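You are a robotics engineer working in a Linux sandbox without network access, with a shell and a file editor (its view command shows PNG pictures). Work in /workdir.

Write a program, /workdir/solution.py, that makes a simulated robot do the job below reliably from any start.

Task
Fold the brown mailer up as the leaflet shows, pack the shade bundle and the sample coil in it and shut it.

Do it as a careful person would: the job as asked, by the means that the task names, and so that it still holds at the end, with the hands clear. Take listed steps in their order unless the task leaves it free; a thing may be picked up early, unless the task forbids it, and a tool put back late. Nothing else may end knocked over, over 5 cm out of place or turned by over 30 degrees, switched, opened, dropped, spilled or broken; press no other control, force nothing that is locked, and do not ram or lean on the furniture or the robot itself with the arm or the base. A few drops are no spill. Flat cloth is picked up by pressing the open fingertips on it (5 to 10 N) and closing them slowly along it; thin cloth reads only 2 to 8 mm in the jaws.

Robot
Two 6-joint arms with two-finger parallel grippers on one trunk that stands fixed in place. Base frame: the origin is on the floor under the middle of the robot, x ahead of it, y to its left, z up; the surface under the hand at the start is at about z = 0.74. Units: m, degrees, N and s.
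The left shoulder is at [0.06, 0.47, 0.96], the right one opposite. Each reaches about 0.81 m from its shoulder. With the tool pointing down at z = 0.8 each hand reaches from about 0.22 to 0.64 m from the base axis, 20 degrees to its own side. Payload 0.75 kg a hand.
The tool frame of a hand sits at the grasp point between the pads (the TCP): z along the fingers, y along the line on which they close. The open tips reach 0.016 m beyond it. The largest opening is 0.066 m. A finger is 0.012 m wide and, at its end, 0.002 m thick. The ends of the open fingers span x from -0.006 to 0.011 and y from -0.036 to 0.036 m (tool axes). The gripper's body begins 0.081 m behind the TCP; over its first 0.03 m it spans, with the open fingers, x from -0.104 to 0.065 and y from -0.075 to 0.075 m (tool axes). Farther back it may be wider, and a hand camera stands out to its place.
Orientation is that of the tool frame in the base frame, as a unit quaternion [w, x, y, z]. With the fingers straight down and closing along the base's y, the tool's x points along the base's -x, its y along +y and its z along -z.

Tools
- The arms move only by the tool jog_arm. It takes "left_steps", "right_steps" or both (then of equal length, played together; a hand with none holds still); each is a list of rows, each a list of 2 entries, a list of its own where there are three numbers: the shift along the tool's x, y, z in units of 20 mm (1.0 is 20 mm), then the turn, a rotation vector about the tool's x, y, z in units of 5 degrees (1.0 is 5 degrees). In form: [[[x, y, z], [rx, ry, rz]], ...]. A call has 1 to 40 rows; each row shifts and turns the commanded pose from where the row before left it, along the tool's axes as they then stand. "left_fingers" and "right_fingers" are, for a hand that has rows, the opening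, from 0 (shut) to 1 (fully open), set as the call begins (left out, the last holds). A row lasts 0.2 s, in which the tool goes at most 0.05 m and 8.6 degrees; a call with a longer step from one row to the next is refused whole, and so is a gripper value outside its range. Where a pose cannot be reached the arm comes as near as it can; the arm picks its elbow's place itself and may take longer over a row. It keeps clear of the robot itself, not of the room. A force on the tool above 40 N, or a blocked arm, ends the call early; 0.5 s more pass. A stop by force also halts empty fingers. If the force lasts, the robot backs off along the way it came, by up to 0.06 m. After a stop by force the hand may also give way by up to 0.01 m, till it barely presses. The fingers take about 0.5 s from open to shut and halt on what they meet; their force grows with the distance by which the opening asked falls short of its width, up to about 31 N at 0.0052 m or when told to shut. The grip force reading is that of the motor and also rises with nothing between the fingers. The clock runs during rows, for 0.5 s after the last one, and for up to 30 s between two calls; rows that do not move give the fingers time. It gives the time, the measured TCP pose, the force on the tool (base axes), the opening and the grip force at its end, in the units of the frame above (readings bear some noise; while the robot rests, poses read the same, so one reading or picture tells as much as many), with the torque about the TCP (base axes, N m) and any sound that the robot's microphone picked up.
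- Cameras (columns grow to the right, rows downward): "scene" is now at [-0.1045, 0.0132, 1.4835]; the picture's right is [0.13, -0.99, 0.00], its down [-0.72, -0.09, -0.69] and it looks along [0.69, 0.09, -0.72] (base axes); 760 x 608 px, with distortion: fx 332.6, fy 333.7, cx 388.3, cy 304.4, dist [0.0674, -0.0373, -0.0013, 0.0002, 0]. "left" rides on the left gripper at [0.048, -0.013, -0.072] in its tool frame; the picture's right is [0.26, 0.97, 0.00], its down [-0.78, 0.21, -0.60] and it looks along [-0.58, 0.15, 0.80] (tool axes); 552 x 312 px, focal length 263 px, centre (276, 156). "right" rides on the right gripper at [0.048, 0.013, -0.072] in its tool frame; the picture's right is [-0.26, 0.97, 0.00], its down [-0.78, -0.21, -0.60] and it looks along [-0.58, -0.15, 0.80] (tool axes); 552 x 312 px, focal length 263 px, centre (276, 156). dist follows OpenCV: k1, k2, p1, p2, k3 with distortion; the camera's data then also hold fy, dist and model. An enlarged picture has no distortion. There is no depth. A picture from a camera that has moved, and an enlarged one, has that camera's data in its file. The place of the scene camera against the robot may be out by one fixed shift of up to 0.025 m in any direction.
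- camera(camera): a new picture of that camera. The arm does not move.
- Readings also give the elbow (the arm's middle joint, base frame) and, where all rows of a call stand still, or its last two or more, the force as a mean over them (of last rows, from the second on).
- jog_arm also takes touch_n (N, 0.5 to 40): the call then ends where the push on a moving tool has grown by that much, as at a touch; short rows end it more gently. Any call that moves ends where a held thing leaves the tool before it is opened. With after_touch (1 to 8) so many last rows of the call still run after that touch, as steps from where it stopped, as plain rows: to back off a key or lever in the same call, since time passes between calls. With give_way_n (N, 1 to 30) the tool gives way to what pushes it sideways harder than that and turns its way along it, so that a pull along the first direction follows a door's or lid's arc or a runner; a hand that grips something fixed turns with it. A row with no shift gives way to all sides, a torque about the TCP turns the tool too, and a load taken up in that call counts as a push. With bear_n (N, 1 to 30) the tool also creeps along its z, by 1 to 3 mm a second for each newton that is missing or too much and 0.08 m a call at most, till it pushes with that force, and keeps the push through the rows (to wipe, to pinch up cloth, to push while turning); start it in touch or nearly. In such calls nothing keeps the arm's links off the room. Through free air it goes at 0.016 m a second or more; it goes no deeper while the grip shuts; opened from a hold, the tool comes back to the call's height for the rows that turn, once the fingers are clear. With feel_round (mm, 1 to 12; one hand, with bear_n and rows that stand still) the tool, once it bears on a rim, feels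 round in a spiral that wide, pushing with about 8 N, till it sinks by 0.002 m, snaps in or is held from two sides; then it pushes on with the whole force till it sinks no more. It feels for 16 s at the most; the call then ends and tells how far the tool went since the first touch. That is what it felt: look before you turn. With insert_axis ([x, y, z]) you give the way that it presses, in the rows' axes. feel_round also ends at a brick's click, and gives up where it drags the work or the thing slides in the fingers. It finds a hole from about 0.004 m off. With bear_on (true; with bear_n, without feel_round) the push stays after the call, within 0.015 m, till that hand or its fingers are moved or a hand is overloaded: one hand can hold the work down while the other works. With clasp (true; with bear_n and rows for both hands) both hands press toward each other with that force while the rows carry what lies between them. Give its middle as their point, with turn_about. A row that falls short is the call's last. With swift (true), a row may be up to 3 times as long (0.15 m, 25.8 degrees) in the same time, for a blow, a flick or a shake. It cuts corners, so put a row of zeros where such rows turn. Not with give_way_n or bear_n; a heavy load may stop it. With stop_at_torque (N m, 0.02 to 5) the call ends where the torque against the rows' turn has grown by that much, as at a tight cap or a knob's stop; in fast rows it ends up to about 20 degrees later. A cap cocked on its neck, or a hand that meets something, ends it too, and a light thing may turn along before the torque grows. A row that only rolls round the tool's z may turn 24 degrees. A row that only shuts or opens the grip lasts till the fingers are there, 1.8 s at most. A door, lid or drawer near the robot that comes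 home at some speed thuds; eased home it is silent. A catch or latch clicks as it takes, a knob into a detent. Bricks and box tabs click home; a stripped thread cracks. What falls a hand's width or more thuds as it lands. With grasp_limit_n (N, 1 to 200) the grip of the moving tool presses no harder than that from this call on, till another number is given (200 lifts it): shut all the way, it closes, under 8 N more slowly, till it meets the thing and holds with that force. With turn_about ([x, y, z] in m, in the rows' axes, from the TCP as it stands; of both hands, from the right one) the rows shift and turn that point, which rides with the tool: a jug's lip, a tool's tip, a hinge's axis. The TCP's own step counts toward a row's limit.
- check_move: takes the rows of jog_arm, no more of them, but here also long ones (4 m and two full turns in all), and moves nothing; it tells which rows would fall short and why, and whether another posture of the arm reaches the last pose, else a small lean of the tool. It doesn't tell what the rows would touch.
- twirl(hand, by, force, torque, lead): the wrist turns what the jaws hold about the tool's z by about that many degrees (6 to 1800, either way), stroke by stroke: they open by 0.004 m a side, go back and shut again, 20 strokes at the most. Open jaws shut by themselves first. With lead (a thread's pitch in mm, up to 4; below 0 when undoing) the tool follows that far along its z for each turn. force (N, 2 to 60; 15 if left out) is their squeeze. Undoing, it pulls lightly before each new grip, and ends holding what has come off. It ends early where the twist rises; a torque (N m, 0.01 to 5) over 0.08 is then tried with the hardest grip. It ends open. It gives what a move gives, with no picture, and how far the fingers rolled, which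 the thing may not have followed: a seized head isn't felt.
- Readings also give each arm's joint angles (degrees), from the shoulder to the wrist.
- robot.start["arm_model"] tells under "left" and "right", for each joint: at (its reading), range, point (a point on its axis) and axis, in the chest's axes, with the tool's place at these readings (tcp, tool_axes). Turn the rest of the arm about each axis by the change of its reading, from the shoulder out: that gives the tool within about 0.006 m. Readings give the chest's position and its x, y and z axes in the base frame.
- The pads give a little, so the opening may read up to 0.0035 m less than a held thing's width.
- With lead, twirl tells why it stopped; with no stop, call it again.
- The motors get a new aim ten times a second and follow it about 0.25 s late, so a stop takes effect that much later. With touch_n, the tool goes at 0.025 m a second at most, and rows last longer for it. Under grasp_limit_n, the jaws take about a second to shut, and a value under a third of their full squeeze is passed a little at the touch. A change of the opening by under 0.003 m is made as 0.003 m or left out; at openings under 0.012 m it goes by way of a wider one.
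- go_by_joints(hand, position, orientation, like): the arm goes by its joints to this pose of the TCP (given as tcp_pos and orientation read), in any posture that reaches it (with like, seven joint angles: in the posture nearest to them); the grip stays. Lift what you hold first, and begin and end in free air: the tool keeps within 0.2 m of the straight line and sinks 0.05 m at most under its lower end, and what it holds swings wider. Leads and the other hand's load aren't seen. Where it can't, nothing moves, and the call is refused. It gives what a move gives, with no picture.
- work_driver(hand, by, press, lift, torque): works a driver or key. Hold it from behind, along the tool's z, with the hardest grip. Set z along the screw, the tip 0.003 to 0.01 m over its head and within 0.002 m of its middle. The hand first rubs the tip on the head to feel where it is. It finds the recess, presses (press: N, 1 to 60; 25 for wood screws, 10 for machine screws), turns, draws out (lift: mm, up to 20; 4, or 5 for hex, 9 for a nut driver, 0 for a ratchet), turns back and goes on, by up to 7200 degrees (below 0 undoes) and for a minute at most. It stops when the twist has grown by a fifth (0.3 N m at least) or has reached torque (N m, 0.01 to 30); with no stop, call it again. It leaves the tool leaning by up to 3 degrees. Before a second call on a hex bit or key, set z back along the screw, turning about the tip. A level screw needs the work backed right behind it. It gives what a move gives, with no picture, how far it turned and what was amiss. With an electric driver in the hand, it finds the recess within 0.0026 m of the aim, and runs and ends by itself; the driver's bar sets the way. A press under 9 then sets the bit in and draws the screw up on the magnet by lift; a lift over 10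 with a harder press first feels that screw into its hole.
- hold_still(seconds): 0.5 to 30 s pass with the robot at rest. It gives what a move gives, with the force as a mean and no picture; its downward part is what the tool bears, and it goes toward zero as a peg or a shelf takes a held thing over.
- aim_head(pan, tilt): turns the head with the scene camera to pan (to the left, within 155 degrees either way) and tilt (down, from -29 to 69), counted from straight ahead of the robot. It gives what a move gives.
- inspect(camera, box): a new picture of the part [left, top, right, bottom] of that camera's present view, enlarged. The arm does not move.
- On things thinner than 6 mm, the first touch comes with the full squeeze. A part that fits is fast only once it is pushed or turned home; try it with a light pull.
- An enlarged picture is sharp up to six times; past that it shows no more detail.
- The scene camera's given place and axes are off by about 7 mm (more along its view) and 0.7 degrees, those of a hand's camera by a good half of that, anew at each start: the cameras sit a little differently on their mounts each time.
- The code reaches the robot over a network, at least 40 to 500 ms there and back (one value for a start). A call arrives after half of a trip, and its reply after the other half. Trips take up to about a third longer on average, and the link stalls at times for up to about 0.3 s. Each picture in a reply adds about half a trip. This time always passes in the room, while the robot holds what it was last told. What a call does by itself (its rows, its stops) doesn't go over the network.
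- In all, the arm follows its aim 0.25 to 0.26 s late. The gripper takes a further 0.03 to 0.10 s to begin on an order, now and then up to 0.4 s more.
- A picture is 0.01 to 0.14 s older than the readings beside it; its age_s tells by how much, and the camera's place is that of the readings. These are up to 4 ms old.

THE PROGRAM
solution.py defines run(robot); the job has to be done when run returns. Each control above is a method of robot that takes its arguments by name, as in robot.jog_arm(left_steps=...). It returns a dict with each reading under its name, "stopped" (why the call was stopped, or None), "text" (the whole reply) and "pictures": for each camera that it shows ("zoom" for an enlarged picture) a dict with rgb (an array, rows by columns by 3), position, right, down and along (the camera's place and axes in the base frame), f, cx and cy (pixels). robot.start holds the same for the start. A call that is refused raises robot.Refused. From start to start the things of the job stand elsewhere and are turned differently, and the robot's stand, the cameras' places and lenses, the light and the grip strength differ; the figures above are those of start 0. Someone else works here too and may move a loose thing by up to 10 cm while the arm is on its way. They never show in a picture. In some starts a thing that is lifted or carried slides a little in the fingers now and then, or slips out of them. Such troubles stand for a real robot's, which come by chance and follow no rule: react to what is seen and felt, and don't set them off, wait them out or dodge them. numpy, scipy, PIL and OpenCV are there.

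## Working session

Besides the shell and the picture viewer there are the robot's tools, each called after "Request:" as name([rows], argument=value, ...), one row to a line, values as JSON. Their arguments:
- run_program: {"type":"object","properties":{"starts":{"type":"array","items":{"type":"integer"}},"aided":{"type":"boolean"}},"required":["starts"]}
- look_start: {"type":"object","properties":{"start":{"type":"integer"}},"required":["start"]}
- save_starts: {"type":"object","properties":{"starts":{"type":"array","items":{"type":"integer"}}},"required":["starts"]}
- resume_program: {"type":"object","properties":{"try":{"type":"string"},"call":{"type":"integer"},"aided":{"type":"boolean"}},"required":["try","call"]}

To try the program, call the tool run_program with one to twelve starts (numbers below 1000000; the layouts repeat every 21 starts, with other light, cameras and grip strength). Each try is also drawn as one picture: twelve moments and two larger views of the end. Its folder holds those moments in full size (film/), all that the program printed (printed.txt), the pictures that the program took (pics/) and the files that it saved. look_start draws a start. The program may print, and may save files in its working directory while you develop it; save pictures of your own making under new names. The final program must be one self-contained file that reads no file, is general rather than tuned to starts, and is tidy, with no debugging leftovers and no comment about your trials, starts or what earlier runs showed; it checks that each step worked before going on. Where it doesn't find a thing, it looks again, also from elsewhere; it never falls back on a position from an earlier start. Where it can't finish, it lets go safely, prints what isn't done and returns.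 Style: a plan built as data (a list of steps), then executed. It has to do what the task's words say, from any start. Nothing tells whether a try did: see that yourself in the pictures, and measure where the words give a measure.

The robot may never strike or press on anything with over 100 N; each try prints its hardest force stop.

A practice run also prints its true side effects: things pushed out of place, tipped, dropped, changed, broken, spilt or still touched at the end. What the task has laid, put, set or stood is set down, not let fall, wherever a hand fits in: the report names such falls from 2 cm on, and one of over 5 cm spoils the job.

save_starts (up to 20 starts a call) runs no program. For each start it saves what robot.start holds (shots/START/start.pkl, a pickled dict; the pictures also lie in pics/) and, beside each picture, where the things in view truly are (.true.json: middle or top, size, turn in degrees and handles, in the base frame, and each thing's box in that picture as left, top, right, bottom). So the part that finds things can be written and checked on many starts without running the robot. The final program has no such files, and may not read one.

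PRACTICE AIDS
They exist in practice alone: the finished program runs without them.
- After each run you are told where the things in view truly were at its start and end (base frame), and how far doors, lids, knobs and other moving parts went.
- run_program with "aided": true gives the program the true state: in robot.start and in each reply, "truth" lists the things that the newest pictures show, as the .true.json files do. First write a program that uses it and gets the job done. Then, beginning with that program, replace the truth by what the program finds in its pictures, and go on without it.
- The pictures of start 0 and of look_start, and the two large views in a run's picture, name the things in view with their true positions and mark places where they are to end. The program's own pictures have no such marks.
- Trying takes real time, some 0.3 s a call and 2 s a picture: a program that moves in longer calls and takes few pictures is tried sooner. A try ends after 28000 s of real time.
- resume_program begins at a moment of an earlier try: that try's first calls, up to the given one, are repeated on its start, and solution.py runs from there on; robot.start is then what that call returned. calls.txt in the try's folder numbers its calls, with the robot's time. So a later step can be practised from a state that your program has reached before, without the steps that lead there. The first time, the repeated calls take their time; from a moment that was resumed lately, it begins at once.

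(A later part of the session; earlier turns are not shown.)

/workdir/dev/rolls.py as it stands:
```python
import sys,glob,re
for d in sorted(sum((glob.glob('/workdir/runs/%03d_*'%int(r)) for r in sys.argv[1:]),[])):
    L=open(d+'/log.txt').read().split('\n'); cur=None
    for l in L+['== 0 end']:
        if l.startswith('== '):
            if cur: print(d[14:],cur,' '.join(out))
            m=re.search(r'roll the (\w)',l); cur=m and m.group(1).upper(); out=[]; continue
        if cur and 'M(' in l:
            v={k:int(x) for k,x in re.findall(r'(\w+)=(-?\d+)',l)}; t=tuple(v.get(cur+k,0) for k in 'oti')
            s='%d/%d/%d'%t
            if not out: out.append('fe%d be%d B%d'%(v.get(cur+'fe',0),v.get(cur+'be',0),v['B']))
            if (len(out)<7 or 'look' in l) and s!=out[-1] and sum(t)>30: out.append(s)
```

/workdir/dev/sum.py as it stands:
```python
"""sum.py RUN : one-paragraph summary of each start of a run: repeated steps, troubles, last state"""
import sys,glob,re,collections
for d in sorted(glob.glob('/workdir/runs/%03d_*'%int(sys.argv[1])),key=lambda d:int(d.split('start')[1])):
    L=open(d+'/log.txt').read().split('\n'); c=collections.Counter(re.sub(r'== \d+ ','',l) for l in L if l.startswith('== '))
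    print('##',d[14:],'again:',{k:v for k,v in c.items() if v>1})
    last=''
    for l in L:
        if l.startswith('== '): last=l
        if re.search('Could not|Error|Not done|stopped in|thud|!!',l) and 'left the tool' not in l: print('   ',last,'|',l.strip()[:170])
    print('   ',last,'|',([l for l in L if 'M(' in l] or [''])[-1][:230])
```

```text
truly, parts that move: brown mailer left back ear turns from 90 (shut) to 0 (open) degrees: 0 at the start, -69.3 to 160.2 on the way, 89.5 at the end; brown mailer right lid wing turns from 90 (shut) to 0 (open) degrees: 0 at the start, -16.9 to 172 on the way, 100 at the end; brown mailer left lid wing turns from 90 (shut) to 0 (open) degrees: 0 at the start, 0 to 172 on the way, 100 at the end; brown mailer left inner wall turns from 90 (shut) to 0 (open) degrees: -0 at the start, -0 to 110.9 on the way, 91.8 at the end; brown mailer lid turns from 90 (shut) to 0 (open) degrees: -0 at the start, -74.6 to 91.4 on the way, 91.4 at the end; brown mailer left wall top turns from 90 (shut) to 0 (open) degrees: -0 at the start, -0 to 99.2 on the way, 87.5 at the end; brown mailer tuck flap turns from 90 (shut) to 0 (open) degrees: -0 at the start, -0 to 117.5 on the way, 88.2 at the end; brown mailer left outer wall turns from 90 (shut) to 0 (open) degrees: -0 at the start, -0 to 90.3 on the way, 89.5 at the end

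start 33: the program ran to its end; ended at 1016 s after 392 calls; force stops 0; side effects: none; picture: runs/091_start33/film.png
truly, at the start (base frame, m): brown mailer middle [0.401, 0.007, 0.741], turned -43.0 degrees; shade bundle middle [0.534, -0.311, 0.748], turned -62.0 degrees; brown mailer inside top [0.404, 0.01, 0.743], turned -43.0 degrees; sample coil middle [0.325, 0.315, 0.749], turned 19.0 degrees; brown mailer right front ear middle [0.43, -0.127, 0.741], turned to -0.0 degrees (shut 90.0, open 0.0); brown mailer left back ear middle [0.372, 0.142, 0.741], turned to 0.0 degrees (shut 90.0, open 0.0); brown mailer left lid wing middle [0.434, 0.196, 0.741], turned to 0.0 degrees (shut 90.0, open 0.0); brown mailer front wall middle [0.347, -0.052, 0.741], turned to 0.0 degrees (shut 90.0, open 0.0); brown mailer right outer wall middle [0.492, -0.076, 0.741], turned to -0.0 degrees (shut 90.0, open 0.0); brown mailer right wall top middle [0.516, -0.098, 0.741], turned to -0.0 degrees (shut 90.0, open 0.0); brown mailer left wall top middle [0.286, 0.113, 0.741], turned to -0.0 degrees (shut 90.0, open 0.0); brown mailer left outer wall middle [0.311, 0.091, 0.741], turned to -0.0 degrees (shut 90.0, open 0.0); brown mailer left inner wall middle [0.263, 0.134, 0.741], turned to -0.0 degrees (shut 90.0, open 0.0); brown mailer right inner wall middle [0.539, -0.12, 0.741], turned to -0.0 degrees (shut 90.0, open 0.0); brown mailer back wall middle [0.456, 0.067, 0.741], turned to -0.0 degrees (shut 90.0, open 0.0); brown mailer lid middle [0.51, 0.125, 0.741], turned to -0.0 degrees (shut 90.0, open 0.0)
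truly, at the end (base frame, m): brown mailer middle [0.364, -0.001, 0.741], turned -89.0 degrees; sample coil middle [0.366, 0.003, 0.769], turned 111.0 degrees; brown mailer left wall top middle [0.363, 0.09, 0.801], turned to 88.1 degrees (shut 90.0, open 0.0); brown mailer right wall top middle [0.365, -0.091, 0.8], turned to 94.3 degrees (shut 90.0, open 0.0); brown mailer left outer wall middle [0.363, 0.093, 0.771], turned to 89.5 degrees (shut 90.0, open 0.0); brown mailer right outer wall middle [0.365, -0.094, 0.771], turned to 89.6 degrees (shut 90.0, open 0.0); brown mailer right front ear middle [0.336, -0.091, 0.77], turned to 89.4 degrees (shut 90.0, open 0.0); brown mailer left front ear middle [0.334, 0.089, 0.77], turned to 89.4 degrees (shut 90.0, open 0.0); brown mailer left inner wall middle [0.363, 0.086, 0.772], turned to 91.2 degrees (shut 90.0, open 0.0); brown mailer right inner wall middle [0.365, -0.087, 0.771], turned to 85.0 degrees (shut 90.0, open 0.0); brown mailer left lid wing middle [0.364, 0.078, 0.777], turned to 99.4 degrees (shut 90.0, open 0.0); brown mailer right lid wing middle [0.366, -0.079, 0.777], turned to 99.5 degrees (shut 90.0, open 0.0); brown mailer lid middle [0.364, -0.001, 0.798], turned to 91.4 degrees (shut 90.0, open 0.0); brown mailer front wall middle [0.312, -0.001, 0.771], turned to 89.1 degrees (shut 90.0, open 0.0); brown mailer tuck flap middle [0.315, -0.001, 0.77], turned to 88.2 degrees (shut 90.0, open 0.0); brown mailer back wall middle [0.415, 0.0, 0.771], turned to 91.3 degrees (shut 90.0, open 0.0)
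truly, parts that move: brown mailer right front ear turns from 90 (shut) to 0 (open) degrees: -0 at the start, -23.3 to 155.3 on the way, 89.4 at the end; brown mailer left back ear turns from 90 (shut) to 0 (open) degrees: 0 at the start, -75.1 to 158.4 on the way, 89.5 at the end; brown mailer left lid wing turns from 90 (shut) to 0 (open) degrees: 0 at the start, -0.9 to 172 on the way, 99.4 at the end; brown mailer front wall turns from 90 (shut) to 0 (open) degrees: 0 at the start, 0 to 144.7 on the way, 89.1 at the end; brown mailer right outer wall turns from 90 (shut) to 0 (open) degrees: -0 at the start, -0 to 90.5 on the way, 89.6 at the end; brown mailer right wall top turns from 90 (shut) to 0 (open) degrees: -0 at the start, -0 to 98.9 on the way, 94.3 at the end; brown mailer left wall top turns from 90 (shut) to 0 (open) degrees: -0 at the start, -0.1 to 98.8 on the way, 88.1 at the end; brown mailer left outer wall turns from 90 (shut) to 0 (open) degrees: -0 at the start, -0 to 90.4 on the way, 89.5 at the end

start 34: the program ran to its end; ended at 1012 s after 395 calls; force stops 0; side effects: none; picture: runs/091_start34/film.png
truly, at the start (base frame, m): brown mailer middle [0.334, -0.081, 0.741], turned -119.0 degrees; shade bundle middle [0.395, -0.364, 0.748], turned -169.0 degrees; brown mailer inside top [0.337, -0.083, 0.743], turned -119.0 degrees; sample coil middle [0.505, 0.374, 0.749], turned -166.0 degrees; brown mailer left front ear middle [0.318, 0.056, 0.741], turned to -0.0 degrees (shut 90.0, open 0.0); brown mailer left outer wall middle [0.393, 0.027, 0.741], turned to -0.0 degrees (shut 90.0, open 0.0); brown mailer left wall top middle [0.408, 0.056, 0.741], turned to -0.0 degrees (shut 90.0, open 0.0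); brown mailer left inner wall middle [0.424, 0.084, 0.741], turned to -0.0 degrees (shut 90.0, open 0.0); brown mailer right lid wing middle [0.426, -0.249, 0.741], turned to 0.0 degrees (shut 90.0, open 0.0); brown mailer front wall middle [0.263, -0.042, 0.741], turned to 0.0 degrees (shut 90.0, open 0.0); brown mailer right back ear middle [0.35, -0.218, 0.741], turned to 0.0 degrees (shut 90.0, open 0.0); brown mailer left back ear middle [0.458, -0.02, 0.741], turned to 0.0 degrees (shut 90.0, open 0.0); brown mailer lid middle [0.475, -0.158, 0.741], turned to -0.0 degrees (shut 90.0, open 0.0); brown mailer tuck flap middle [0.542, -0.194, 0.741], turned to -0.0 degrees (shut 90.0, open 0.0); brown mailer back wall middle [0.405, -0.12, 0.741], turned to -0.0 degrees (shut 90.0, open 0.0); brown mailer right outer wall middle [0.275, -0.189, 0.741], turned to -0.0 degrees (shut 90.0, open 0.0)
truly, at the end (base frame, m): brown mailer middle [0.352, -0.001, 0.741], turned -90.0 degrees; sample coil middle [0.354, -0.002, 0.769], turned -77.0 degrees; brown mailer left wall top middle [0.352, 0.089, 0.801], turned to 88.2 degrees (shut 90.0, open 0.0); brown mailer right wall top middle [0.352, -0.091, 0.801], turned to 89.0 degrees (shut 90.0, open 0.0); brown mailer left outer wall middle [0.352, 0.093, 0.771], turned to 89.5 degrees (shut 90.0, open 0.0); brown mailer right outer wall middle [0.352, -0.095, 0.771], turned to 89.5 degrees (shut 90.0, open 0.0); brown mailer left front ear middle [0.323, 0.089, 0.77], turned to 89.4 degrees (shut 90.0, open 0.0); brown mailer right front ear middle [0.323, -0.091, 0.77], turned to 89.4 degrees (shut 90.0, open 0.0); brown mailer left inner wall middle [0.352, 0.085, 0.772], turned to 91.1 degrees (shut 90.0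, open 0.0); brown mailer right inner wall middle [0.352, -0.087, 0.772], turned to 90.3 degrees (shut 90.0, open 0.0); brown mailer left lid wing middle [0.353, 0.077, 0.777], turned to 99.6 degrees (shut 90.0, open 0.0); brown mailer right lid wing middle [0.353, -0.08, 0.777], turned to 99.1 degrees (shut 90.0, open 0.0); brown mailer lid middle [0.353, -0.001, 0.798], turned to 91.4 degrees (shut 90.0, open 0.0); brown mailer front wall middle [0.3, -0.001, 0.771], turned to 89.2 degrees (shut 90.0, open 0.0); brown mailer tuck flap middle [0.303, -0.001, 0.77], turned to 88.2 degrees (shut 90.0, open 0.0); brown mailer back wall middle [0.403, -0.001, 0.771], turned to 91.3 degrees (shut 90.0, open 0.0)
truly, parts that move: brown mailer left front ear turns from 90 (shut) to 0 (open) degrees: -0 at the start, -25.2 to 155.4 on the way, 89.4 at the end; brown mailer left outer wall turns from 90 (shut) to 0 (open) degrees: -0 at the start, -0 to 90.5 on the way, 89.5 at the end; brown mailer left wall top turns from 90 (shut) to 0 (open) degrees: -0 at the start, -0.1 to 99.3 on the way, 88.2 at the end; brown mailer left inner wall turns from 90 (shut) to 0 (open) degrees: -0 at the start, -0 to 110.1 on the way, 91.1 at the end; brown mailer right lid wing turns from 90 (shut) to 0 (open) degrees: 0 at the start, -13 to 172 on the way, 99.1 at the end; brown mailer front wall turns from 90 (shut) to 0 (open) degrees: 0 at the start, 0 to 145.4 on the way, 89.2 at the end; brown mailer right back ear turns from 90 (shut) to 0 (open) degrees: 0 at the start, -65.2 to 164.2 on the way, 89.5 at the end; brown mailer left back ear turns from 90 (shut) to 0 (open) degrees: 0 at the start, -65.2 to 164 on the way, 89.5 at the end

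start 35: the program ran to its end; ended at 995 s after 401 calls; force stops 0; side effects: none; picture: runs/091_start35/film.png
truly, at the start (base frame, m): brown mailer middle [0.446, -0.015, 0.741], turned 124.0 degrees; shade bundle middle [0.421, -0.378, 0.748], turned 159.0 degrees; brown mailer inside top [0.442, -0.018, 0.743], turned 124.0 degrees; sample coil middle [0.476, 0.289, 0.749], turned -86.0 degrees; brown mailer left lid wing middle [0.37, -0.191, 0.741], turned to 0.0 degrees (shut 90.0, open 0.0); brown mailer left back ear middle [0.442, -0.153, 0.741], turned to 0.0 degrees (shut 90.0, open 0.0); brown mailer lid middle [0.312, -0.105, 0.741], turned to -0.0 degrees (shut 90.0, open 0.0); brown mailer back wall middle [0.378, -0.061, 0.741], turned to -0.0 degrees (shut 90.0, open 0.0); brown mailer tuck flap middle [0.25, -0.147, 0.741], turned to -0.0 degrees (shut 90.0, open 0.0); brown mailer left outer wall middle [0.514, -0.118, 0.741], turned to -0.0 degrees (shut 90.0, open 0.0); brown mailer left wall top middle [0.532, -0.145, 0.741], turned to -0.0 degrees (shut 90.0, open 0.0); brown mailer left inner wall middle [0.55, -0.171, 0.741], turned to -0.0 degrees (shut 90.0, open 0.0); brown mailer right lid wing middle [0.255, -0.019, 0.741], turned to 0.0 degrees (shut 90.0, open 0.0); brown mailer right back ear middle [0.317, 0.034, 0.741], turned to 0.0 degrees (shut 90.0, open 0.0); brown mailer left front ear middle [0.574, -0.064, 0.741], turned to -0.0 degrees (shut 90.0, open 0.0); brown mailer right inner wall middle [0.341, 0.141, 0.741], turned to 0.0 degrees (shut 90.0, open 0.0)
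truly, at the end (base frame, m): brown mailer middle [0.36, 0.0, 0.741], turned -88.0 degrees; sample coil middle [0.362, 0.005, 0.769], turned 7.0 degrees; brown mailer right wall top middle [0.362, -0.09, 0.8], turned to 94.6 degrees (shut 90.0, open 0.0); brown mailer left wall top middle [0.358, 0.09, 0.801], turned to 87.6 degrees (shut 90.0, open 0.0); brown mailer right outer wall middle [0.362, -0.093, 0.771], turned to 89.6 degrees (shut 90.0, open 0.0); brown mailer right front ear middle [0.333, -0.091, 0.77], turned to 89.4 degrees (shut 90.0, open 0.0); brown mailer right inner wall middle [0.362, -0.086, 0.771], turned to 84.7 degrees (shut 90.0, open 0.0); brown mailer left outer wall middle [0.357, 0.094, 0.771], turned to 89.5 degrees (shut 90.0, open 0.0); brown mailer right lid wing middle [0.363, -0.078, 0.777], turned to 100.2 degrees (shut 90.0, open 0.0); brown mailer left front ear middle [0.328, 0.089, 0.77], turned to 89.4 degrees (shut 90.0, open 0.0); brown mailer left inner wall middle [0.358, 0.086, 0.772], turned to 91.7 degrees (shut 90.0, open 0.0); brown mailer left lid wing middle [0.359, 0.079, 0.777], turned to 99.2 degrees (shut 90.0, open 0.0); brown mailer lid middle [0.36, 0.0, 0.798], turned to 91.4 degrees (shut 90.0, open 0.0); brown mailer front wall middle [0.308, -0.001, 0.771], turned to 89.1 degrees (shut 90.0, open 0.0); brown mailer tuck flap middle [0.311, -0.001, 0.77], turned to 88.2 degrees (shut 90.0, open 0.0); brown mailer back wall middle [0.411, 0.001, 0.771], turned to 91.3 degrees (shut 90.0, open 0.0)
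truly, parts that move: brown mailer left lid wing turns from 90 (shut) to 0 (open) degrees: 0 at the start, -0.8 to 172 on the way, 99.2 at the end; brown mailer left back ear turns from 90 (shut) to 0 (open) degrees: 0 at the start, -65.8 to 157.8 on the way, 89.5 at the end; brown mailer lid turns from 90 (shut) to 0 (open) degrees: -0 at the start, -71.7 to 91.4 on the way, 91.4 at the end; brown mailer back wall turns from 90 (shut) to 0 (open) degrees: -0 at the start, -0.6 to 157.1 on the way, 91.3 at the end; brown mailer tuck flap turns from 90 (shut) to 0 (open) degrees: -0 at the start, -0 to 116.7 on the way, 88.2 at the end; brown mailer left outer wall turns from 90 (shut) to 0 (open) degrees: -0 at the start, -0 to 90.4 on the way, 89.5 at the end; brown mailer left wall top turns from 90 (shut) to 0 (open) degrees: -0 at the start, -0 to 99.2 on the way, 87.6 at the end; brown mailer left inner wall turns from 90 (shut) to 0 (open) degrees: -0 at the start, -0 to 110.9 on the way, 91.7 at the end

start 36: the program ran to its end; ended at 1017 s after 389 calls; force stops 0; side effects: none; picture: runs/091_start36/film.png
truly, at the start (base frame, m): brown mailer middle [0.393, 0.064, 0.741], turned 28.0 degrees; shade bundle middle [0.56, -0.28, 0.748], turned -24.0 degrees; brown mailer inside top [0.391, 0.067, 0.743], turned 28.0 degrees; sample coil middle [0.507, 0.28, 0.749], turned 57.0 degrees; brown mailer lid middle [0.318, 0.206, 0.741], turned to -0.0 degrees (shut 90.0, open 0.0); brown mailer back wall middle [0.355, 0.136, 0.741], turned to -0.0 degrees (shut 90.0, open 0.0); brown mailer right lid wing middle [0.41, 0.254, 0.741], turned to 0.0 degrees (shut 90.0, open 0.0); brown mailer right back ear middle [0.456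, 0.186, 0.741], turned to 0.0 degrees (shut 90.0, open 0.0); brown mailer tuck flap middle [0.283, 0.273, 0.741], turned to -0.0 degrees (shut 90.0, open 0.0); brown mailer right outer wall middle [0.502, 0.121, 0.741], turned to -0.0 degrees (shut 90.0, open 0.0); brown mailer left lid wing middle [0.227, 0.158, 0.741], turned to 0.0 degrees (shut 90.0, open 0.0); brown mailer left front ear middle [0.33, -0.059, 0.741], turned to -0.0 degrees (shut 90.0, open 0.0); brown mailer left back ear middle [0.256, 0.082, 0.741], turned to 0.0 degrees (shut 90.0, open 0.0); brown mailer right wall top middle [0.531, 0.136, 0.741], turned to -0.0 degrees (shut 90.0, open 0.0); brown mailer right inner wall middle [0.559, 0.151, 0.741], turned to -0.0 degrees (shut 90.0, open 0.0); brown mailer left wall top middle [0.255, -0.009, 0.741], turned to -0.0 degrees (shut 90.0, open 0.0)
truly, at the end (base frame, m): brown mailer middle [0.352, -0.005, 0.741], turned -91.0 degrees; sample coil middle [0.351, -0.003, 0.769], turned 145.0 degrees; brown mailer right wall top middle [0.351, -0.095, 0.801], turned to 90.1 degrees (shut 90.0, open 0.0); brown mailer left wall top middle [0.353, 0.085, 0.801], turned to 88.0 degrees (shut 90.0, open 0.0); brown mailer right outer wall middle [0.351, -0.099, 0.771], turned to 89.5 degrees (shut 90.0, open 0.0); brown mailer right front ear middle [0.321, -0.095, 0.77], turned to 89.4 degrees (shut 90.0, open 0.0); brown mailer right inner wall middle [0.351, -0.092, 0.772], turned to 89.2 degrees (shut 90.0, open 0.0); brown mailer left outer wall middle [0.353, 0.088, 0.771], turned to 89.5 degrees (shut 90.0, open 0.0); brown mailer right lid wing middle [0.352, -0.084, 0.777], turned to 99.2 degrees (shut 90.0, open 0.0); brown mailer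 left front ear middle [0.324, 0.085, 0.77], turned to 89.4 degrees (shut 90.0, open 0.0); brown mailer left inner wall middle [0.353, 0.081, 0.772], turned to 91.3 degrees (shut 90.0, open 0.0); brown mailer left lid wing middle [0.354, 0.073, 0.777], turned to 99.2 degrees (shut 90.0, open 0.0); brown mailer lid middle [0.352, -0.005, 0.798], turned to 91.4 degrees (shut 90.0, open 0.0); brown mailer front wall middle [0.3, -0.005, 0.771], turned to 89.2 degrees (shut 90.0, open 0.0); brown mailer tuck flap middle [0.303, -0.005, 0.77], turned to 88.2 degrees (shut 90.0, open 0.0); brown mailer back wall middle [0.403, -0.006, 0.771], turned to 91.2 degrees (shut 90.0, open 0.0)
truly, parts that move: brown mailer lid turns from 90 (shut) to 0 (open) degrees: -0 at the start, -74.7 to 91.4 on the way, 91.4 at the end; brown mailer back wall turns from 90 (shut) to 0 (open) degrees: -0 at the start, -0.6 to 160.3 on the way, 91.2 at the end; brown mailer right lid wing turns from 90 (shut) to 0 (open) degrees: 0 at the start, -12.3 to 172 on the way, 99.2 at the end; brown mailer right back ear turns from 90 (shut) to 0 (open) degrees: 0 at the start, -76 to 160.6 on the way, 89.5 at the end; brown mailer tuck flap turns from 90 (shut) to 0 (open) degrees: -0 at the start, -0 to 118 on the way, 88.2 at the end; brown mailer right outer wall turns from 90 (shut) to 0 (open) degrees: -0 at the start, -0 to 90.4 on the way, 89.5 at the end; brown mailer left lid wing turns from 90 (shut) to 0 (open) degrees: 0 at the start, -0.3 to 172 on the way, 99.2 at the end; brown mailer left front ear turns from 90 (shut) to 0 (open) degrees: -0 at the start, -27.9 to 163.4 on the way, 89.4 at the end

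start 37: the program ran to its end; ended at 1096 s after 423 calls; force stops 1, the hardest at 40 N; side effects: none; picture: runs/091_start37/film.png
truly, at the start (base frame, m): brown mailer middle [0.428, 0.073, 0.741], turned 89.0 degrees; shade bundle middle [0.321, -0.32, 0.748], turned -51.0 degrees; brown mailer inside top [0.424, 0.073, 0.743], turned 89.0 degrees; sample coil middle [0.399, 0.38, 0.749], turned -148.0 degrees; brown mailer left back ear middle [0.347, -0.038, 0.741], turned to 0.0 degrees (shut 90.0, open 0.0); brown mailer left outer wall middle [0.426, -0.05, 0.741], turned to -0.0 degrees (shut 90.0, open 0.0); brown mailer left wall top middle [0.426, -0.083, 0.741], turned to -0.0 degrees (shut 90.0, open 0.0); brown mailer left lid wing middle [0.266, -0.028, 0.741], turned to 0.0 degrees (shut 90.0, open 0.0); brown mailer left inner wall middle [0.425, -0.115, 0.741], turned to -0.0 degrees (shut 90.0, open 0.0); brown mailer right inner wall middle [0.432, 0.261, 0.741], turned to -0.0 degrees (shut 90.0, open 0.0); brown mailer right wall top middle [0.431, 0.229, 0.741], turned to -0.0 degrees (shut 90.0, open 0.0); brown mailer right outer wall middle [0.43, 0.196, 0.741], turned to -0.0 degrees (shut 90.0, open 0.0); brown mailer back wall middle [0.347, 0.074, 0.741], turned to -0.0 degrees (shut 90.0, open 0.0); brown mailer lid middle [0.268, 0.075, 0.741], turned to -0.0 degrees (shut 90.0, open 0.0); brown mailer right front ear middle [0.51, 0.184, 0.741], turned to -0.0 degrees (shut 90.0, open 0.0); brown mailer right back ear middle [0.351, 0.186, 0.741], turned to 0.0 degrees (shut 90.0, open 0.0)
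truly, at the end (base frame, m): brown mailer middle [0.361, -0.008, 0.742], turned -90.0 degrees; sample coil middle [0.363, -0.005, 0.769], turned -57.0 degrees; brown mailer right wall top middle [0.361, -0.098, 0.8], turned to 94.9 degrees (shut 90.0, open 0.0); brown mailer left wall top middle [0.361, 0.082, 0.801], turned to 88.2 degrees (shut 90.0, open 0.0); brown mailer right outer wall middle [0.361, -0.102, 0.771], turned to 89.6 degrees (shut 90.0, open 0.0); brown mailer right front ear middle [0.332, -0.098, 0.77], turned to 89.4 degrees (shut 90.0, open 0.0); brown mailer right inner wall middle [0.361, -0.095, 0.771], turned to 84.4 degrees (shut 90.0, open 0.0); brown mailer right lid wing middle [0.362, -0.087, 0.777], turned to 99.6 degrees (shut 90.0, open 0.0); brown mailer left outer wall middle [0.361, 0.085, 0.771], turned to 89.5 degrees (shut 90.0, open 0.0); brown mailer left front ear middle [0.332, 0.082, 0.77], turned to 89.4 degrees (shut 90.0, open 0.0); brown mailer left inner wall middle [0.361, 0.078, 0.772], turned to 91.1 degrees (shut 90.0, open 0.0); brown mailer left lid wing middle [0.362, 0.07, 0.777], turned to 99.5 degrees (shut 90.0, open 0.0); brown mailer lid middle [0.361, -0.008, 0.798], turned to 91.4 degrees (shut 90.0, open 0.0); brown mailer front wall middle [0.309, -0.008, 0.771], turned to 89.1 degrees (shut 90.0, open 0.0); brown mailer tuck flap middle [0.312, -0.008, 0.77], turned to 88.2 degrees (shut 90.0, open 0.0); brown mailer back wall middle [0.412, -0.008, 0.771], turned to 91.3 degrees (shut 90.0, open 0.0)
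truly, parts that move: brown mailer left back ear turns from 90 (shut) to 0 (open) degrees: 0 at the start, -72.8 to 161.3 on the way, 89.5 at the end; brown mailer left outer wall turns from 90 (shut) to 0 (open) degrees: -0 at the start, -0 to 90.4 on the way, 89.5 at the end; brown mailer left wall top turns from 90 (shut) to 0 (open) degrees: -0 at the start, -0 to 99.2 on the way, 88.2 at the end; brown mailer left lid wing turns from 90 (shut) to 0 (open) degrees: 0 at the start, 0 to 172 on the way, 99.5 at the end; brown mailer left inner wall turns from 90 (shut) to 0 (open) degrees: -0 at the start, -0 to 111.7 on the way, 91.1 at the end; brown mailer right inner wall turns from 90 (shut) to 0 (open) degrees: -0 at the start, -0.1 to 109.2 on the way, 84.4 at the end; brown mailer right wall top turns from 90 (shut) to 0 (open) degrees: -0 at the start, -0.1 to 98.6 on the way, 94.9 at the end; brown mailer right outer wall turns from 90 (shut) to 0 (open) degrees: -0 at the start, -0 to 90.4 on the way, 89.6 at the end

start 38: the program ran to its end; ended at 1082 s after 410 calls; force stops 0; side effects: none; picture: runs/091_start38/film.png
truly, at the start (base frame, m): brown mailer middle [0.398, 0.115, 0.741], turned -87.0 degrees; shade bundle middle [0.341, -0.301, 0.748], turned 80.0 degrees; brown mailer inside top [0.402, 0.115, 0.743], turned -87.0 degrees; sample coil middle [0.516, 0.324, 0.749], turned 1.0 degrees; brown mailer left outer wall middle [0.39, 0.238, 0.741], turned to -0.0 degrees (shut 90.0, open 0.0); brown mailer left wall top middle [0.388, 0.27, 0.741], turned to -0.0 degrees (shut 90.0, open 0.0); brown mailer left front ear middle [0.311, 0.222, 0.741], turned to -0.0 degrees (shut 90.0, open 0.0); brown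 mailer left inner wall middle [0.386, 0.302, 0.741], turned to -0.0 degrees (shut 90.0, open 0.0); brown mailer left back ear middle [0.47, 0.232, 0.741], turned to 0.0 degrees (shut 90.0, open 0.0); brown mailer front wall middle [0.317, 0.11, 0.741], turned to 0.0 degrees (shut 90.0, open 0.0); brown mailer back wall middle [0.479, 0.12, 0.741], turned to -0.0 degrees (shut 90.0, open 0.0); brown mailer left lid wing middle [0.552, 0.228, 0.741], turned to 0.0 degrees (shut 90.0, open 0.0); brown mailer right front ear middle [0.325, -0.002, 0.741], turned to -0.0 degrees (shut 90.0, open 0.0); brown mailer lid middle [0.558, 0.124, 0.741], turned to -0.0 degrees (shut 90.0, open 0.0); brown mailer right wall top middle [0.407, -0.041, 0.741], turned to -0.0 degrees (shut 90.0, open 0.0); brown mailer right inner wall middle [0.409, -0.073, 0.741], turned to -0.0 degrees (shut 90.0, open 0.0)
truly, at the end (base frame, m): brown mailer middle [0.358, -0.001, 0.741], turned -92.0 degrees; sample coil middle [0.359, 0.002, 0.769], turned 89.0 degrees; brown mailer right wall top middle [0.355, -0.091, 0.8], turned to 94.6 degrees (shut 90.0, open 0.0); brown mailer left wall top middle [0.36, 0.089, 0.801], turned to 88.6 degrees (shut 90.0, open 0.0); brown mailer right outer wall middle [0.355, -0.094, 0.771], turned to 89.6 degrees (shut 90.0, open 0.0); brown mailer right front ear middle [0.326, -0.09, 0.77], turned to 89.4 degrees (shut 90.0, open 0.0); brown mailer left outer wall middle [0.36, 0.093, 0.771], turned to 89.5 degrees (shut 90.0, open 0.0); brown mailer left front ear middle [0.331, 0.09, 0.77], turned to 89.4 degrees (shut 90.0, open 0.0); brown mailer right inner wall middle [0.355, -0.087, 0.771], turned to 84.7 degrees (shut 90.0, open 0.0);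 brown mailer right lid wing middle [0.357, -0.079, 0.777], turned to 99.3 degrees (shut 90.0, open 0.0); brown mailer left inner wall middle [0.36, 0.085, 0.772], turned to 90.7 degrees (shut 90.0, open 0.0); brown mailer left lid wing middle [0.361, 0.078, 0.777], turned to 99.2 degrees (shut 90.0, open 0.0); brown mailer lid middle [0.358, -0.001, 0.798], turned to 91.4 degrees (shut 90.0, open 0.0); brown mailer front wall middle [0.306, 0.001, 0.771], turned to 89.1 degrees (shut 90.0, open 0.0); brown mailer tuck flap middle [0.309, 0.001, 0.77], turned to 88.2 degrees (shut 90.0, open 0.0); brown mailer back wall middle [0.409, -0.002, 0.771], turned to 91.3 degrees (shut 90.0, open 0.0)
truly, parts that move: brown mailer left outer wall turns from 90 (shut) to 0 (open) degrees: -0 at the start, -0 to 90.4 on the way, 89.5 at the end; brown mailer left wall top turns from 90 (shut) to 0 (open) degrees: -0 at the start, -0 to 99.1 on the way, 88.6 at the end; brown mailer left front ear turns from 90 (shut) to 0 (open) degrees: -0 at the start, -27.7 to 154.5 on the way, 89.4 at the end; brown mailer left inner wall turns from 90 (shut) to 0 (open) degrees: -0 at the start, -0 to 111.4 on the way, 90.7 at the end; brown mailer left back ear turns from 90 (shut) to 0 (open) degrees: 0 at the start, -71.7 to 158.5 on the way, 89.5 at the end; brown mailer front wall turns from 90 (shut) to 0 (open) degrees: 0 at the start, 0 to 146.3 on the way, 89.1 at the end; brown mailer back wall turns from 90 (shut) to 0 (open) degrees: -0 at the start, -0.5 to 159 on the way, 91.3 at the end; brown mailer left lid wing turns from 90 (shut) to 0 (open) degrees: 0 at the start, 0 to 172 on the way, 99.2 at the end

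start 39: the program ran to its end; ended at 1112 s after 413 calls; force stops 0; side effects: none; picture: runs/091_start39/film.png
truly, at the start (base frame, m): brown mailer middle [0.365, -0.017, 0.741], turned 138.0 degrees; shade bundle middle [0.504, -0.343, 0.748], turned 154.0 degrees; brown mailer inside top [0.363, -0.02, 0.743], turned 138.0 degrees; sample coil middle [0.425, 0.289, 0.749], turned 170.0 degrees; brown mailer right front ear middle [0.335, 0.117, 0.741], turned to -0.0 degrees (shut 90.0, open 0.0); brown mailer right outer wall middle [0.274, 0.065, 0.741], turned to -0.0 degrees (shut 90.0, open 0.0); brown mailer right wall top middle [0.249, 0.087, 0.741], turned to -0.0 degrees (shut 90.0, open 0.0); brown mailer front wall middle [0.419, 0.043, 0.741], turned to 0.0 degrees (shut 90.0, open 0.0); brown mailer right inner wall middle [0.225, 0.108, 0.741], turned to -0.0 degrees (shut 90.0, open 0.0); brown mailer right back ear middle [0.229, -0.001, 0.741], turned to 0.0 degrees (shut 90.0, open 0.0); brown mailer back wall middle [0.311, -0.077, 0.741], turned to -0.0 degrees (shut 90.0, open 0.0); brown mailer lid middle [0.258, -0.137, 0.741], turned to -0.0 degrees (shut 90.0, open 0.0); brown mailer left lid wing middle [0.335, -0.206, 0.741], turned to 0.0 degrees (shut 90.0, open 0.0); brown mailer left back ear middle [0.396, -0.151, 0.741], turned to 0.0 degrees (shut 90.0, open 0.0); brown mailer tuck flap middle [0.208, -0.193, 0.741], turned to -0.0 degrees (shut 90.0, open 0.0); brown mailer left front ear middle [0.502, -0.033, 0.741], turned to -0.0 degrees (shut 90.0, open 0.0)
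truly, at the end (base frame, m): brown mailer middle [0.352, 0.001, 0.741], turned -92.0 degrees; sample coil middle [0.353, 0.001, 0.769], turned -89.0 degrees; brown mailer left wall top middle [0.355, 0.091, 0.801], turned to 87.7 degrees (shut 90.0, open 0.0); brown mailer right wall top middle [0.349, -0.09, 0.8], turned to 94.5 degrees (shut 90.0, open 0.0); brown mailer left outer wall middle [0.355, 0.094, 0.771], turned to 89.5 degrees (shut 90.0, open 0.0); brown mailer right outer wall middle [0.349, -0.093, 0.771], turned to 89.6 degrees (shut 90.0, open 0.0); brown mailer left front ear middle [0.325, 0.092, 0.77], turned to 89.4 degrees (shut 90.0, open 0.0); brown mailer right front ear middle [0.32, -0.089, 0.77], turned to 89.4 degrees (shut 90.0, open 0.0); brown mailer left inner wall middle [0.355, 0.087, 0.772], turned to 91.6 degrees (shut 90.0, open 0.0); brown mailer right inner wall middle [0.349, -0.086, 0.771], turned to 84.8 degrees (shut 90.0, open 0.0); brown mailer left lid wing middle [0.356, 0.079, 0.777], turned to 99.5 degrees (shut 90.0, open 0.0); brown mailer right lid wing middle [0.351, -0.078, 0.777], turned to 99.5 degrees (shut 90.0, open 0.0); brown mailer lid middle [0.352, 0.001, 0.798], turned to 91.4 degrees (shut 90.0, open 0.0); brown mailer front wall middle [0.3, 0.002, 0.771], turned to 89.2 degrees (shut 90.0, open 0.0); brown mailer tuck flap middle [0.303, 0.002, 0.77], turned to 88.2 degrees (shut 90.0, open 0.0); brown mailer back wall middle [0.403, -0.001, 0.771], turned to 91.3 degrees (shut 90.0, open 0.0)
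truly, parts that move: brown mailer right front ear turns from 90 (shut) to 0 (open) degrees: -0 at the start, -20.3 to 163.5 on the way, 89.4 at the end; brown mailer right outer wall turns from 90 (shut) to 0 (open) degrees: -0 at the start, -0 to 90.5 on the way, 89.6 at the end; brown mailer right wall top turns from 90 (shut) to 0 (open) degrees: -0 at the start, -0.1 to 98.7 on the way, 94.5 at the end; brown mailer front wall turns from 90 (shut) to 0 (open) degrees: 0 at the start, 0 to 143.6 on the way, 89.2 at the end; brown mailer right inner wall turns from 90 (shut) to 0 (open) degrees: -0 at the start, -0 to 111.9 on the way, 84.8 at the end; brown mailer right back ear turns from 90 (shut) to 0 (open) degrees: 0 at the start, -72.8 to 161.6 on the way, 89.5 at the end; brown mailer back wall turns from 90 (shut) to 0 (open) degrees: -0 at the start, -0.6 to 159.3 on the way, 91.3 at the end; brown mailer lid turns from 90 (shut) to 0 (open) degrees: -0 at the start, -75.3 to 91.4 on the way, 91.4 at the end

start 40: the program ran to its end; ended at 1091 s after 406 calls; force stops 0; side effects: none; picture: runs/091_start40/film.png
truly, at the start (base frame, m): brown mailer middle [0.38, -0.117, 0.741], turned -133.0 degrees; shade bundle middle [0.4, -0.409, 0.748], turned -52.0 degrees; brown mailer inside top [0.383, -0.119, 0.743], turned -133.0 degrees; sample coil middle [0.401, 0.346, 0.749], turned 3.0 degrees; brown mailer left front ear middle [0.4, 0.02, 0.741], turned to -0.0 degrees (shut 90.0, open 0.0); brown mailer right back ear middle [0.361, -0.253, 0.741], turned to 0.0 degrees (shut 90.0, open 0.0); brown mailer right outer wall middle [0.296, -0.206, 0.741], turned to -0.0 degrees (shut 90.0, open 0.0); brown mailer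 back wall middle [0.44, -0.172, 0.741], turned to -0.0 degrees (shut 90.0, open 0.0); brown mailer front wall middle [0.322, -0.061, 0.741], turned to 0.0 degrees (shut 90.0, open 0.0); brown mailer right wall top middle [0.274, -0.23, 0.741], turned to -0.0 degrees (shut 90.0, open 0.0); brown mailer right lid wing middle [0.427, -0.302, 0.741], turned to 0.0 degrees (shut 90.0, open 0.0); brown mailer left outer wall middle [0.465, -0.027, 0.741], turned to -0.0 degrees (shut 90.0, open 0.0); brown mailer right inner wall middle [0.252, -0.254, 0.741], turned to -0.0 degrees (shut 90.0, open 0.0); brown mailer left wall top middle [0.487, -0.003, 0.741], turned to -0.0 degrees (shut 90.0, open 0.0); brown mailer left inner wall middle [0.509, 0.02, 0.741], turned to -0.0 degrees (shut 90.0, open 0.0); brown mailer right front ear middle [0.245, -0.144, 0.741], turned to -0.0 degrees (shut 90.0, open 0.0)
truly, at the end (base frame, m): brown mailer middle [0.362, -0.003, 0.741], turned -90.0 degrees; sample coil middle [0.362, 0.002, 0.769], turned 94.0 degrees; brown mailer right wall top middle [0.362, -0.093, 0.8], turned to 94.2 degrees (shut 90.0, open 0.0); brown mailer left wall top middle [0.363, 0.087, 0.801], turned to 87.9 degrees (shut 90.0, open 0.0); brown mailer right outer wall middle [0.362, -0.096, 0.771], turned to 89.6 degrees (shut 90.0, open 0.0); brown mailer right front ear middle [0.332, -0.093, 0.77], turned to 89.4 degrees (shut 90.0, open 0.0); brown mailer left outer wall middle [0.363, 0.091, 0.771], turned to 89.5 degrees (shut 90.0, open 0.0); brown mailer right inner wall middle [0.362, -0.089, 0.771], turned to 85.1 degrees (shut 90.0, open 0.0); brown mailer left front ear middle [0.333, 0.087, 0.77], turned to 89.4 degrees (shut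 90.0, open 0.0); brown mailer right lid wing middle [0.363, -0.081, 0.777], turned to 99.6 degrees (shut 90.0, open 0.0); brown mailer left inner wall middle [0.363, 0.084, 0.772], turned to 91.4 degrees (shut 90.0, open 0.0); brown mailer left lid wing middle [0.364, 0.076, 0.777], turned to 99.7 degrees (shut 90.0, open 0.0); brown mailer lid middle [0.363, -0.003, 0.798], turned to 91.4 degrees (shut 90.0, open 0.0); brown mailer front wall middle [0.31, -0.003, 0.771], turned to 89.1 degrees (shut 90.0, open 0.0); brown mailer tuck flap middle [0.313, -0.003, 0.77], turned to 88.2 degrees (shut 90.0, open 0.0); brown mailer back wall middle [0.413, -0.003, 0.771], turned to 91.3 degrees (shut 90.0, open 0.0)
truly, parts that move: brown mailer left front ear turns from 90 (shut) to 0 (open) degrees: -0 at the start, -26.4 to 155.7 on the way, 89.4 at the end; brown mailer right back ear turns from 90 (shut) to 0 (open) degrees: 0 at the start, -68.9 to 159.7 on the way, 89.5 at the end; brown mailer right outer wall turns from 90 (shut) to 0 (open) degrees: -0 at the start, -0 to 90.4 on the way, 89.6 at the end; brown mailer back wall turns from 90 (shut) to 0 (open) degrees: -0 at the start, -0.6 to 158.1 on the way, 91.3 at the end; brown mailer front wall turns from 90 (shut) to 0 (open) degrees: 0 at the start, 0 to 145.8 on the way, 89.1 at the end; brown mailer right wall top turns from 90 (shut) to 0 (open) degrees: -0 at the start, -0 to 98.2 on the way, 94.2 at the end; brown mailer right lid wing turns from 90 (shut) to 0 (open) degrees: 0 at the start, -17.9 to 172 on the way, 99.6 at the end; brown mailer left outer wall turns from 90 (shut) to 0 (open) degrees: -0 at the start, -0 to 90.4 on the way, 89.5 at the end

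start 42: the program ran to its end; ended at 1070 s after 405 calls; force stops 0; side effects: none; picture: runs/091_start42/film.png
truly, at the start (base frame, m): brown mailer middle [0.385, -0.103, 0.741], turned -122.0 degrees; shade bundle middle [0.428, -0.404, 0.748], turned -104.0 degrees; brown mailer inside top [0.388, -0.105, 0.743], turned -122.0 degrees; sample coil middle [0.318, 0.335, 0.749], turned 111.0 degrees; brown mailer left front ear middle [0.377, 0.035, 0.741], turned to -0.0 degrees (shut 90.0, open 0.0); brown mailer left outer wall middle [0.45, 0.002, 0.741], turned to -0.0 degrees (shut 90.0, open 0.0); brown mailer front wall middle [0.317, -0.06, 0.741], turned to 0.0 degrees (shut 90.0, open 0.0); brown mailer left wall top middle [0.468, 0.029, 0.741], turned to -0.0 degrees (shut 90.0, open 0.0); brown mailer left inner wall middle [0.485, 0.056, 0.741], turned to -0.0 degrees (shut 90.0, open 0.0); brown mailer right back ear middle [0.392, -0.24, 0.741], turned to 0.0 degrees (shut 90.0, open 0.0); brown mailer right lid wing middle [0.466, -0.276, 0.741], turned to 0.0 degrees (shut 90.0, open 0.0); brown mailer right inner wall middle [0.285, -0.262, 0.741], turned to -0.0 degrees (shut 90.0, open 0.0); brown mailer right wall top middle [0.302, -0.234, 0.741], turned to -0.0 degrees (shut 90.0, open 0.0); brown mailer right outer wall middle [0.319, -0.207, 0.741], turned to -0.0 degrees (shut 90.0, open 0.0); brown mailer left back ear middle [0.512, -0.05, 0.741], turned to 0.0 degrees (shut 90.0, open 0.0); brown mailer back wall middle [0.454, -0.146, 0.741], turned to -0.0 degrees (shut 90.0, open 0.0)
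truly, at the end (base frame, m): brown mailer middle [0.355, -0.009, 0.742], turned -92.0 degrees; sample coil middle [0.355, -0.007, 0.769], turned -154.0 degrees; brown mailer right wall top middle [0.352, -0.099, 0.8], turned to 94.9 degrees (shut 90.0, open 0.0); brown mailer left wall top middle [0.358, 0.081, 0.801], turned to 87.7 degrees (shut 90.0, open 0.0); brown mailer right outer wall middle [0.352, -0.102, 0.771], turned to 89.6 degrees (shut 90.0, open 0.0); brown mailer left outer wall middle [0.358, 0.085, 0.771], turned to 89.5 degrees (shut 90.0, open 0.0); brown mailer right front ear middle [0.322, -0.098, 0.77], turned to 89.4 degrees (shut 90.0, open 0.0); brown mailer left front ear middle [0.328, 0.082, 0.77], turned to 89.4 degrees (shut 90.0, open 0.0); brown mailer right inner wall middle [0.352, -0.095, 0.771], turned to 84.3 degrees (shut 90.0, open 0.0); brown mailer left inner wall middle [0.358, 0.078, 0.772], turned to 91.6 degrees (shut 90.0, open 0.0); brown mailer right lid wing middle [0.353, -0.087, 0.777], turned to 99.6 degrees (shut 90.0, open 0.0); brown mailer left lid wing middle [0.358, 0.07, 0.777], turned to 99.3 degrees (shut 90.0, open 0.0); brown mailer lid middle [0.355, -0.009, 0.798], turned to 91.4 degrees (shut 90.0, open 0.0); brown mailer front wall middle [0.303, -0.007, 0.771], turned to 89.2 degrees (shut 90.0, open 0.0); brown mailer tuck flap middle [0.306, -0.007, 0.77], turned to 88.2 degrees (shut 90.0, open 0.0); brown mailer back wall middle [0.406, -0.01, 0.771], turned to 91.3 degrees (shut 90.0, open 0.0)
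truly, parts that move: brown mailer left front ear turns from 90 (shut) to 0 (open) degrees: -0 at the start, -30.2 to 154.4 on the way, 89.4 at the end; brown mailer left outer wall turns from 90 (shut) to 0 (open) degrees: -0 at the start, -0 to 90.5 on the way, 89.5 at the end; brown mailer front wall turns from 90 (shut) to 0 (open) degrees: 0 at the start, 0 to 147.5 on the way, 89.2 at the end; brown mailer left wall top turns from 90 (shut) to 0 (open) degrees: -0 at the start, -0.1 to 98.5 on the way, 87.7 at the end; brown mailer left inner wall turns from 90 (shut) to 0 (open) degrees: -0 at the start, -0 to 110.9 on the way, 91.6 at the end; brown mailer right back ear turns from 90 (shut) to 0 (open) degrees: 0 at the start, -73.5 to 160.1 on the way, 89.5 at the end; brown mailer right lid wing turns from 90 (shut) to 0 (open) degrees: 0 at the start, -18.1 to 172 on the way, 99.6 at the end; brown mailer right inner wall turns from 90 (shut) to 0 (open) degrees: -0 at the start, -0 to 111 on the way, 84.3 at the end
```

```bash
cd /workdir; python3 dev/sum.py 91 | sed 's/M(.*//; s/.move the [a-z]* out of the way.: 2,\?//g; s/.lay the blank crosswise.: [23],\?//'| grep -v "shut the lid | \[" | cut -c1-200; python3 dev/rolls.py 91
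```

```text
## 091_start30 again: {  }
## 091_start31 again: {  }
## 091_start32 again: {  }
## 091_start33 again: { }
## 091_start34 again: { }
## 091_start35 again: {  }
## 091_start36 again: {}
## 091_start37 again: {   'fold up the front wall': 2}
    == 93 fold up the front wall | [98] stopped in row 6 (left hand): the force on the tool passed its limit at 40 N (the readings are from after the stop); the commanded pose is now the measured one
    == 93 fold up the front wall | Could not fold up the front wall: a move was stopped: stopped in row 6 (left hand): the force on the tool passed its limit at 40 N (the readings are from after the s
## 091_start38 again: { }
## 091_start39 again: {  }
## 091_start40 again: {  }
## 091_start42 again: {  }
091_start30 R fe88 be89 B91 41/23/17 64/17/12 79/15/10 90/19/13 90/42/17 90/59/16 90/81/98
091_start30 L fe83 be90 B88 49/10/10 66/13/7 81/12/6 90/18/10 90/43/13 90/64/12 90/81/99
091_start31 R fe70 be88 B91 48/15/9 68/13/6 82/12/6 90/20/12 90/46/13 90/64/12 90/81/99
091_start31 L fe75 be90 B88 50/11/9 70/8/6 83/8/6 90/17/12 90/45/13 90/64/12 90/80/99
091_start32 R fe71 be88 B91 34/35/15 57/29/11 76/25/8 90/25/8 90/48/14 90/69/13 90/81/98
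091_start32 L fe70 be91 B88 27/43/16 52/40/13 66/40/12 77/45/14 83/55/14 85/68/14 90/80/99
091_start33 R fe82 be92 B92 48/13/8 68/12/7 82/10/6 90/20/12 90/47/13 90/66/12 90/80/99
091_start33 L fe74 be89 B88 38/27/13 62/23/8 77/20/6 90/22/7 90/47/13 90/65/12 90/80/99
091_start34 R fe84 be92 B90 49/11/9 68/12/6 82/11/6 90/19/12 90/46/13 90/66/12 90/81/98
091_start34 L fe85 be92 B88 51/10/9 70/7/6 85/6/5 90/18/13 90/45/13 90/66/12 90/80/99
091_start35 R fe70 be90 B90 47/14/9 66/14/7 82/12/6 90/20/11 90/46/13 90/67/12 90/80/99
091_start35 L fe85 be89 B88 51/10/9 70/8/7 84/6/5 90/18/13 90/44/13 90/64/12 90/80/99
091_start36 R fe84 be90 B92 50/12/8 69/10/6 83/9/6 90/19/12 90/47/13 90/64/12 90/80/99
091_start36 L fe91 be92 B88 50/10/9 70/7/6 85/6/5 90/17/12 90/45/13 90/65/12 90/81/98
091_start37 R fe72 be90 B91 50/13/8 69/11/6 84/10/6 90/22/13 90/48/12 90/66/12 90/81/99
091_start37 L fe82 be91 B88 51/10/9 70/7/6 84/6/5 90/17/13 90/46/13 90/65/12 90/81/99
091_start38 R fe83 be90 B91 50/10/9 70/9/6 84/8/5 90/19/12 90/45/13 90/64/13 90/81/99
091_start38 L fe84 be89 B88 50/10/9 70/7/6 85/6/5 90/19/13 90/46/13 90/65/12 90/81/99
091_start39 R fe84 be91 B92 52/9/8 72/7/6 86/6/5 90/22/13 90/48/12 90/64/12 90/80/100
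091_start39 L fe81 be91 B88 49/10/10 69/9/7 83/8/6 90/17/12 90/42/13 90/62/13 90/80/99
091_start40 R fe73 be90 B91 48/15/9 68/12/6 83/11/5 90/20/12 90/46/13 90/65/12 90/81/98
091_start40 L fe71 be90 B88 32/36/15 56/31/12 73/27/10 89/26/9 90/44/14 90/63/14 90/81/98
091_start42 R fe73 be90 B92 39/26/14 62/20/9 78/18/7 90/21/8 90/44/13 90/63/13 90/80/99
091_start42 L fe85 be92 B88 48/11/10 68/8/7 83/6/6 90/16/12 90/44/13 90/65/12 90/80/99
```

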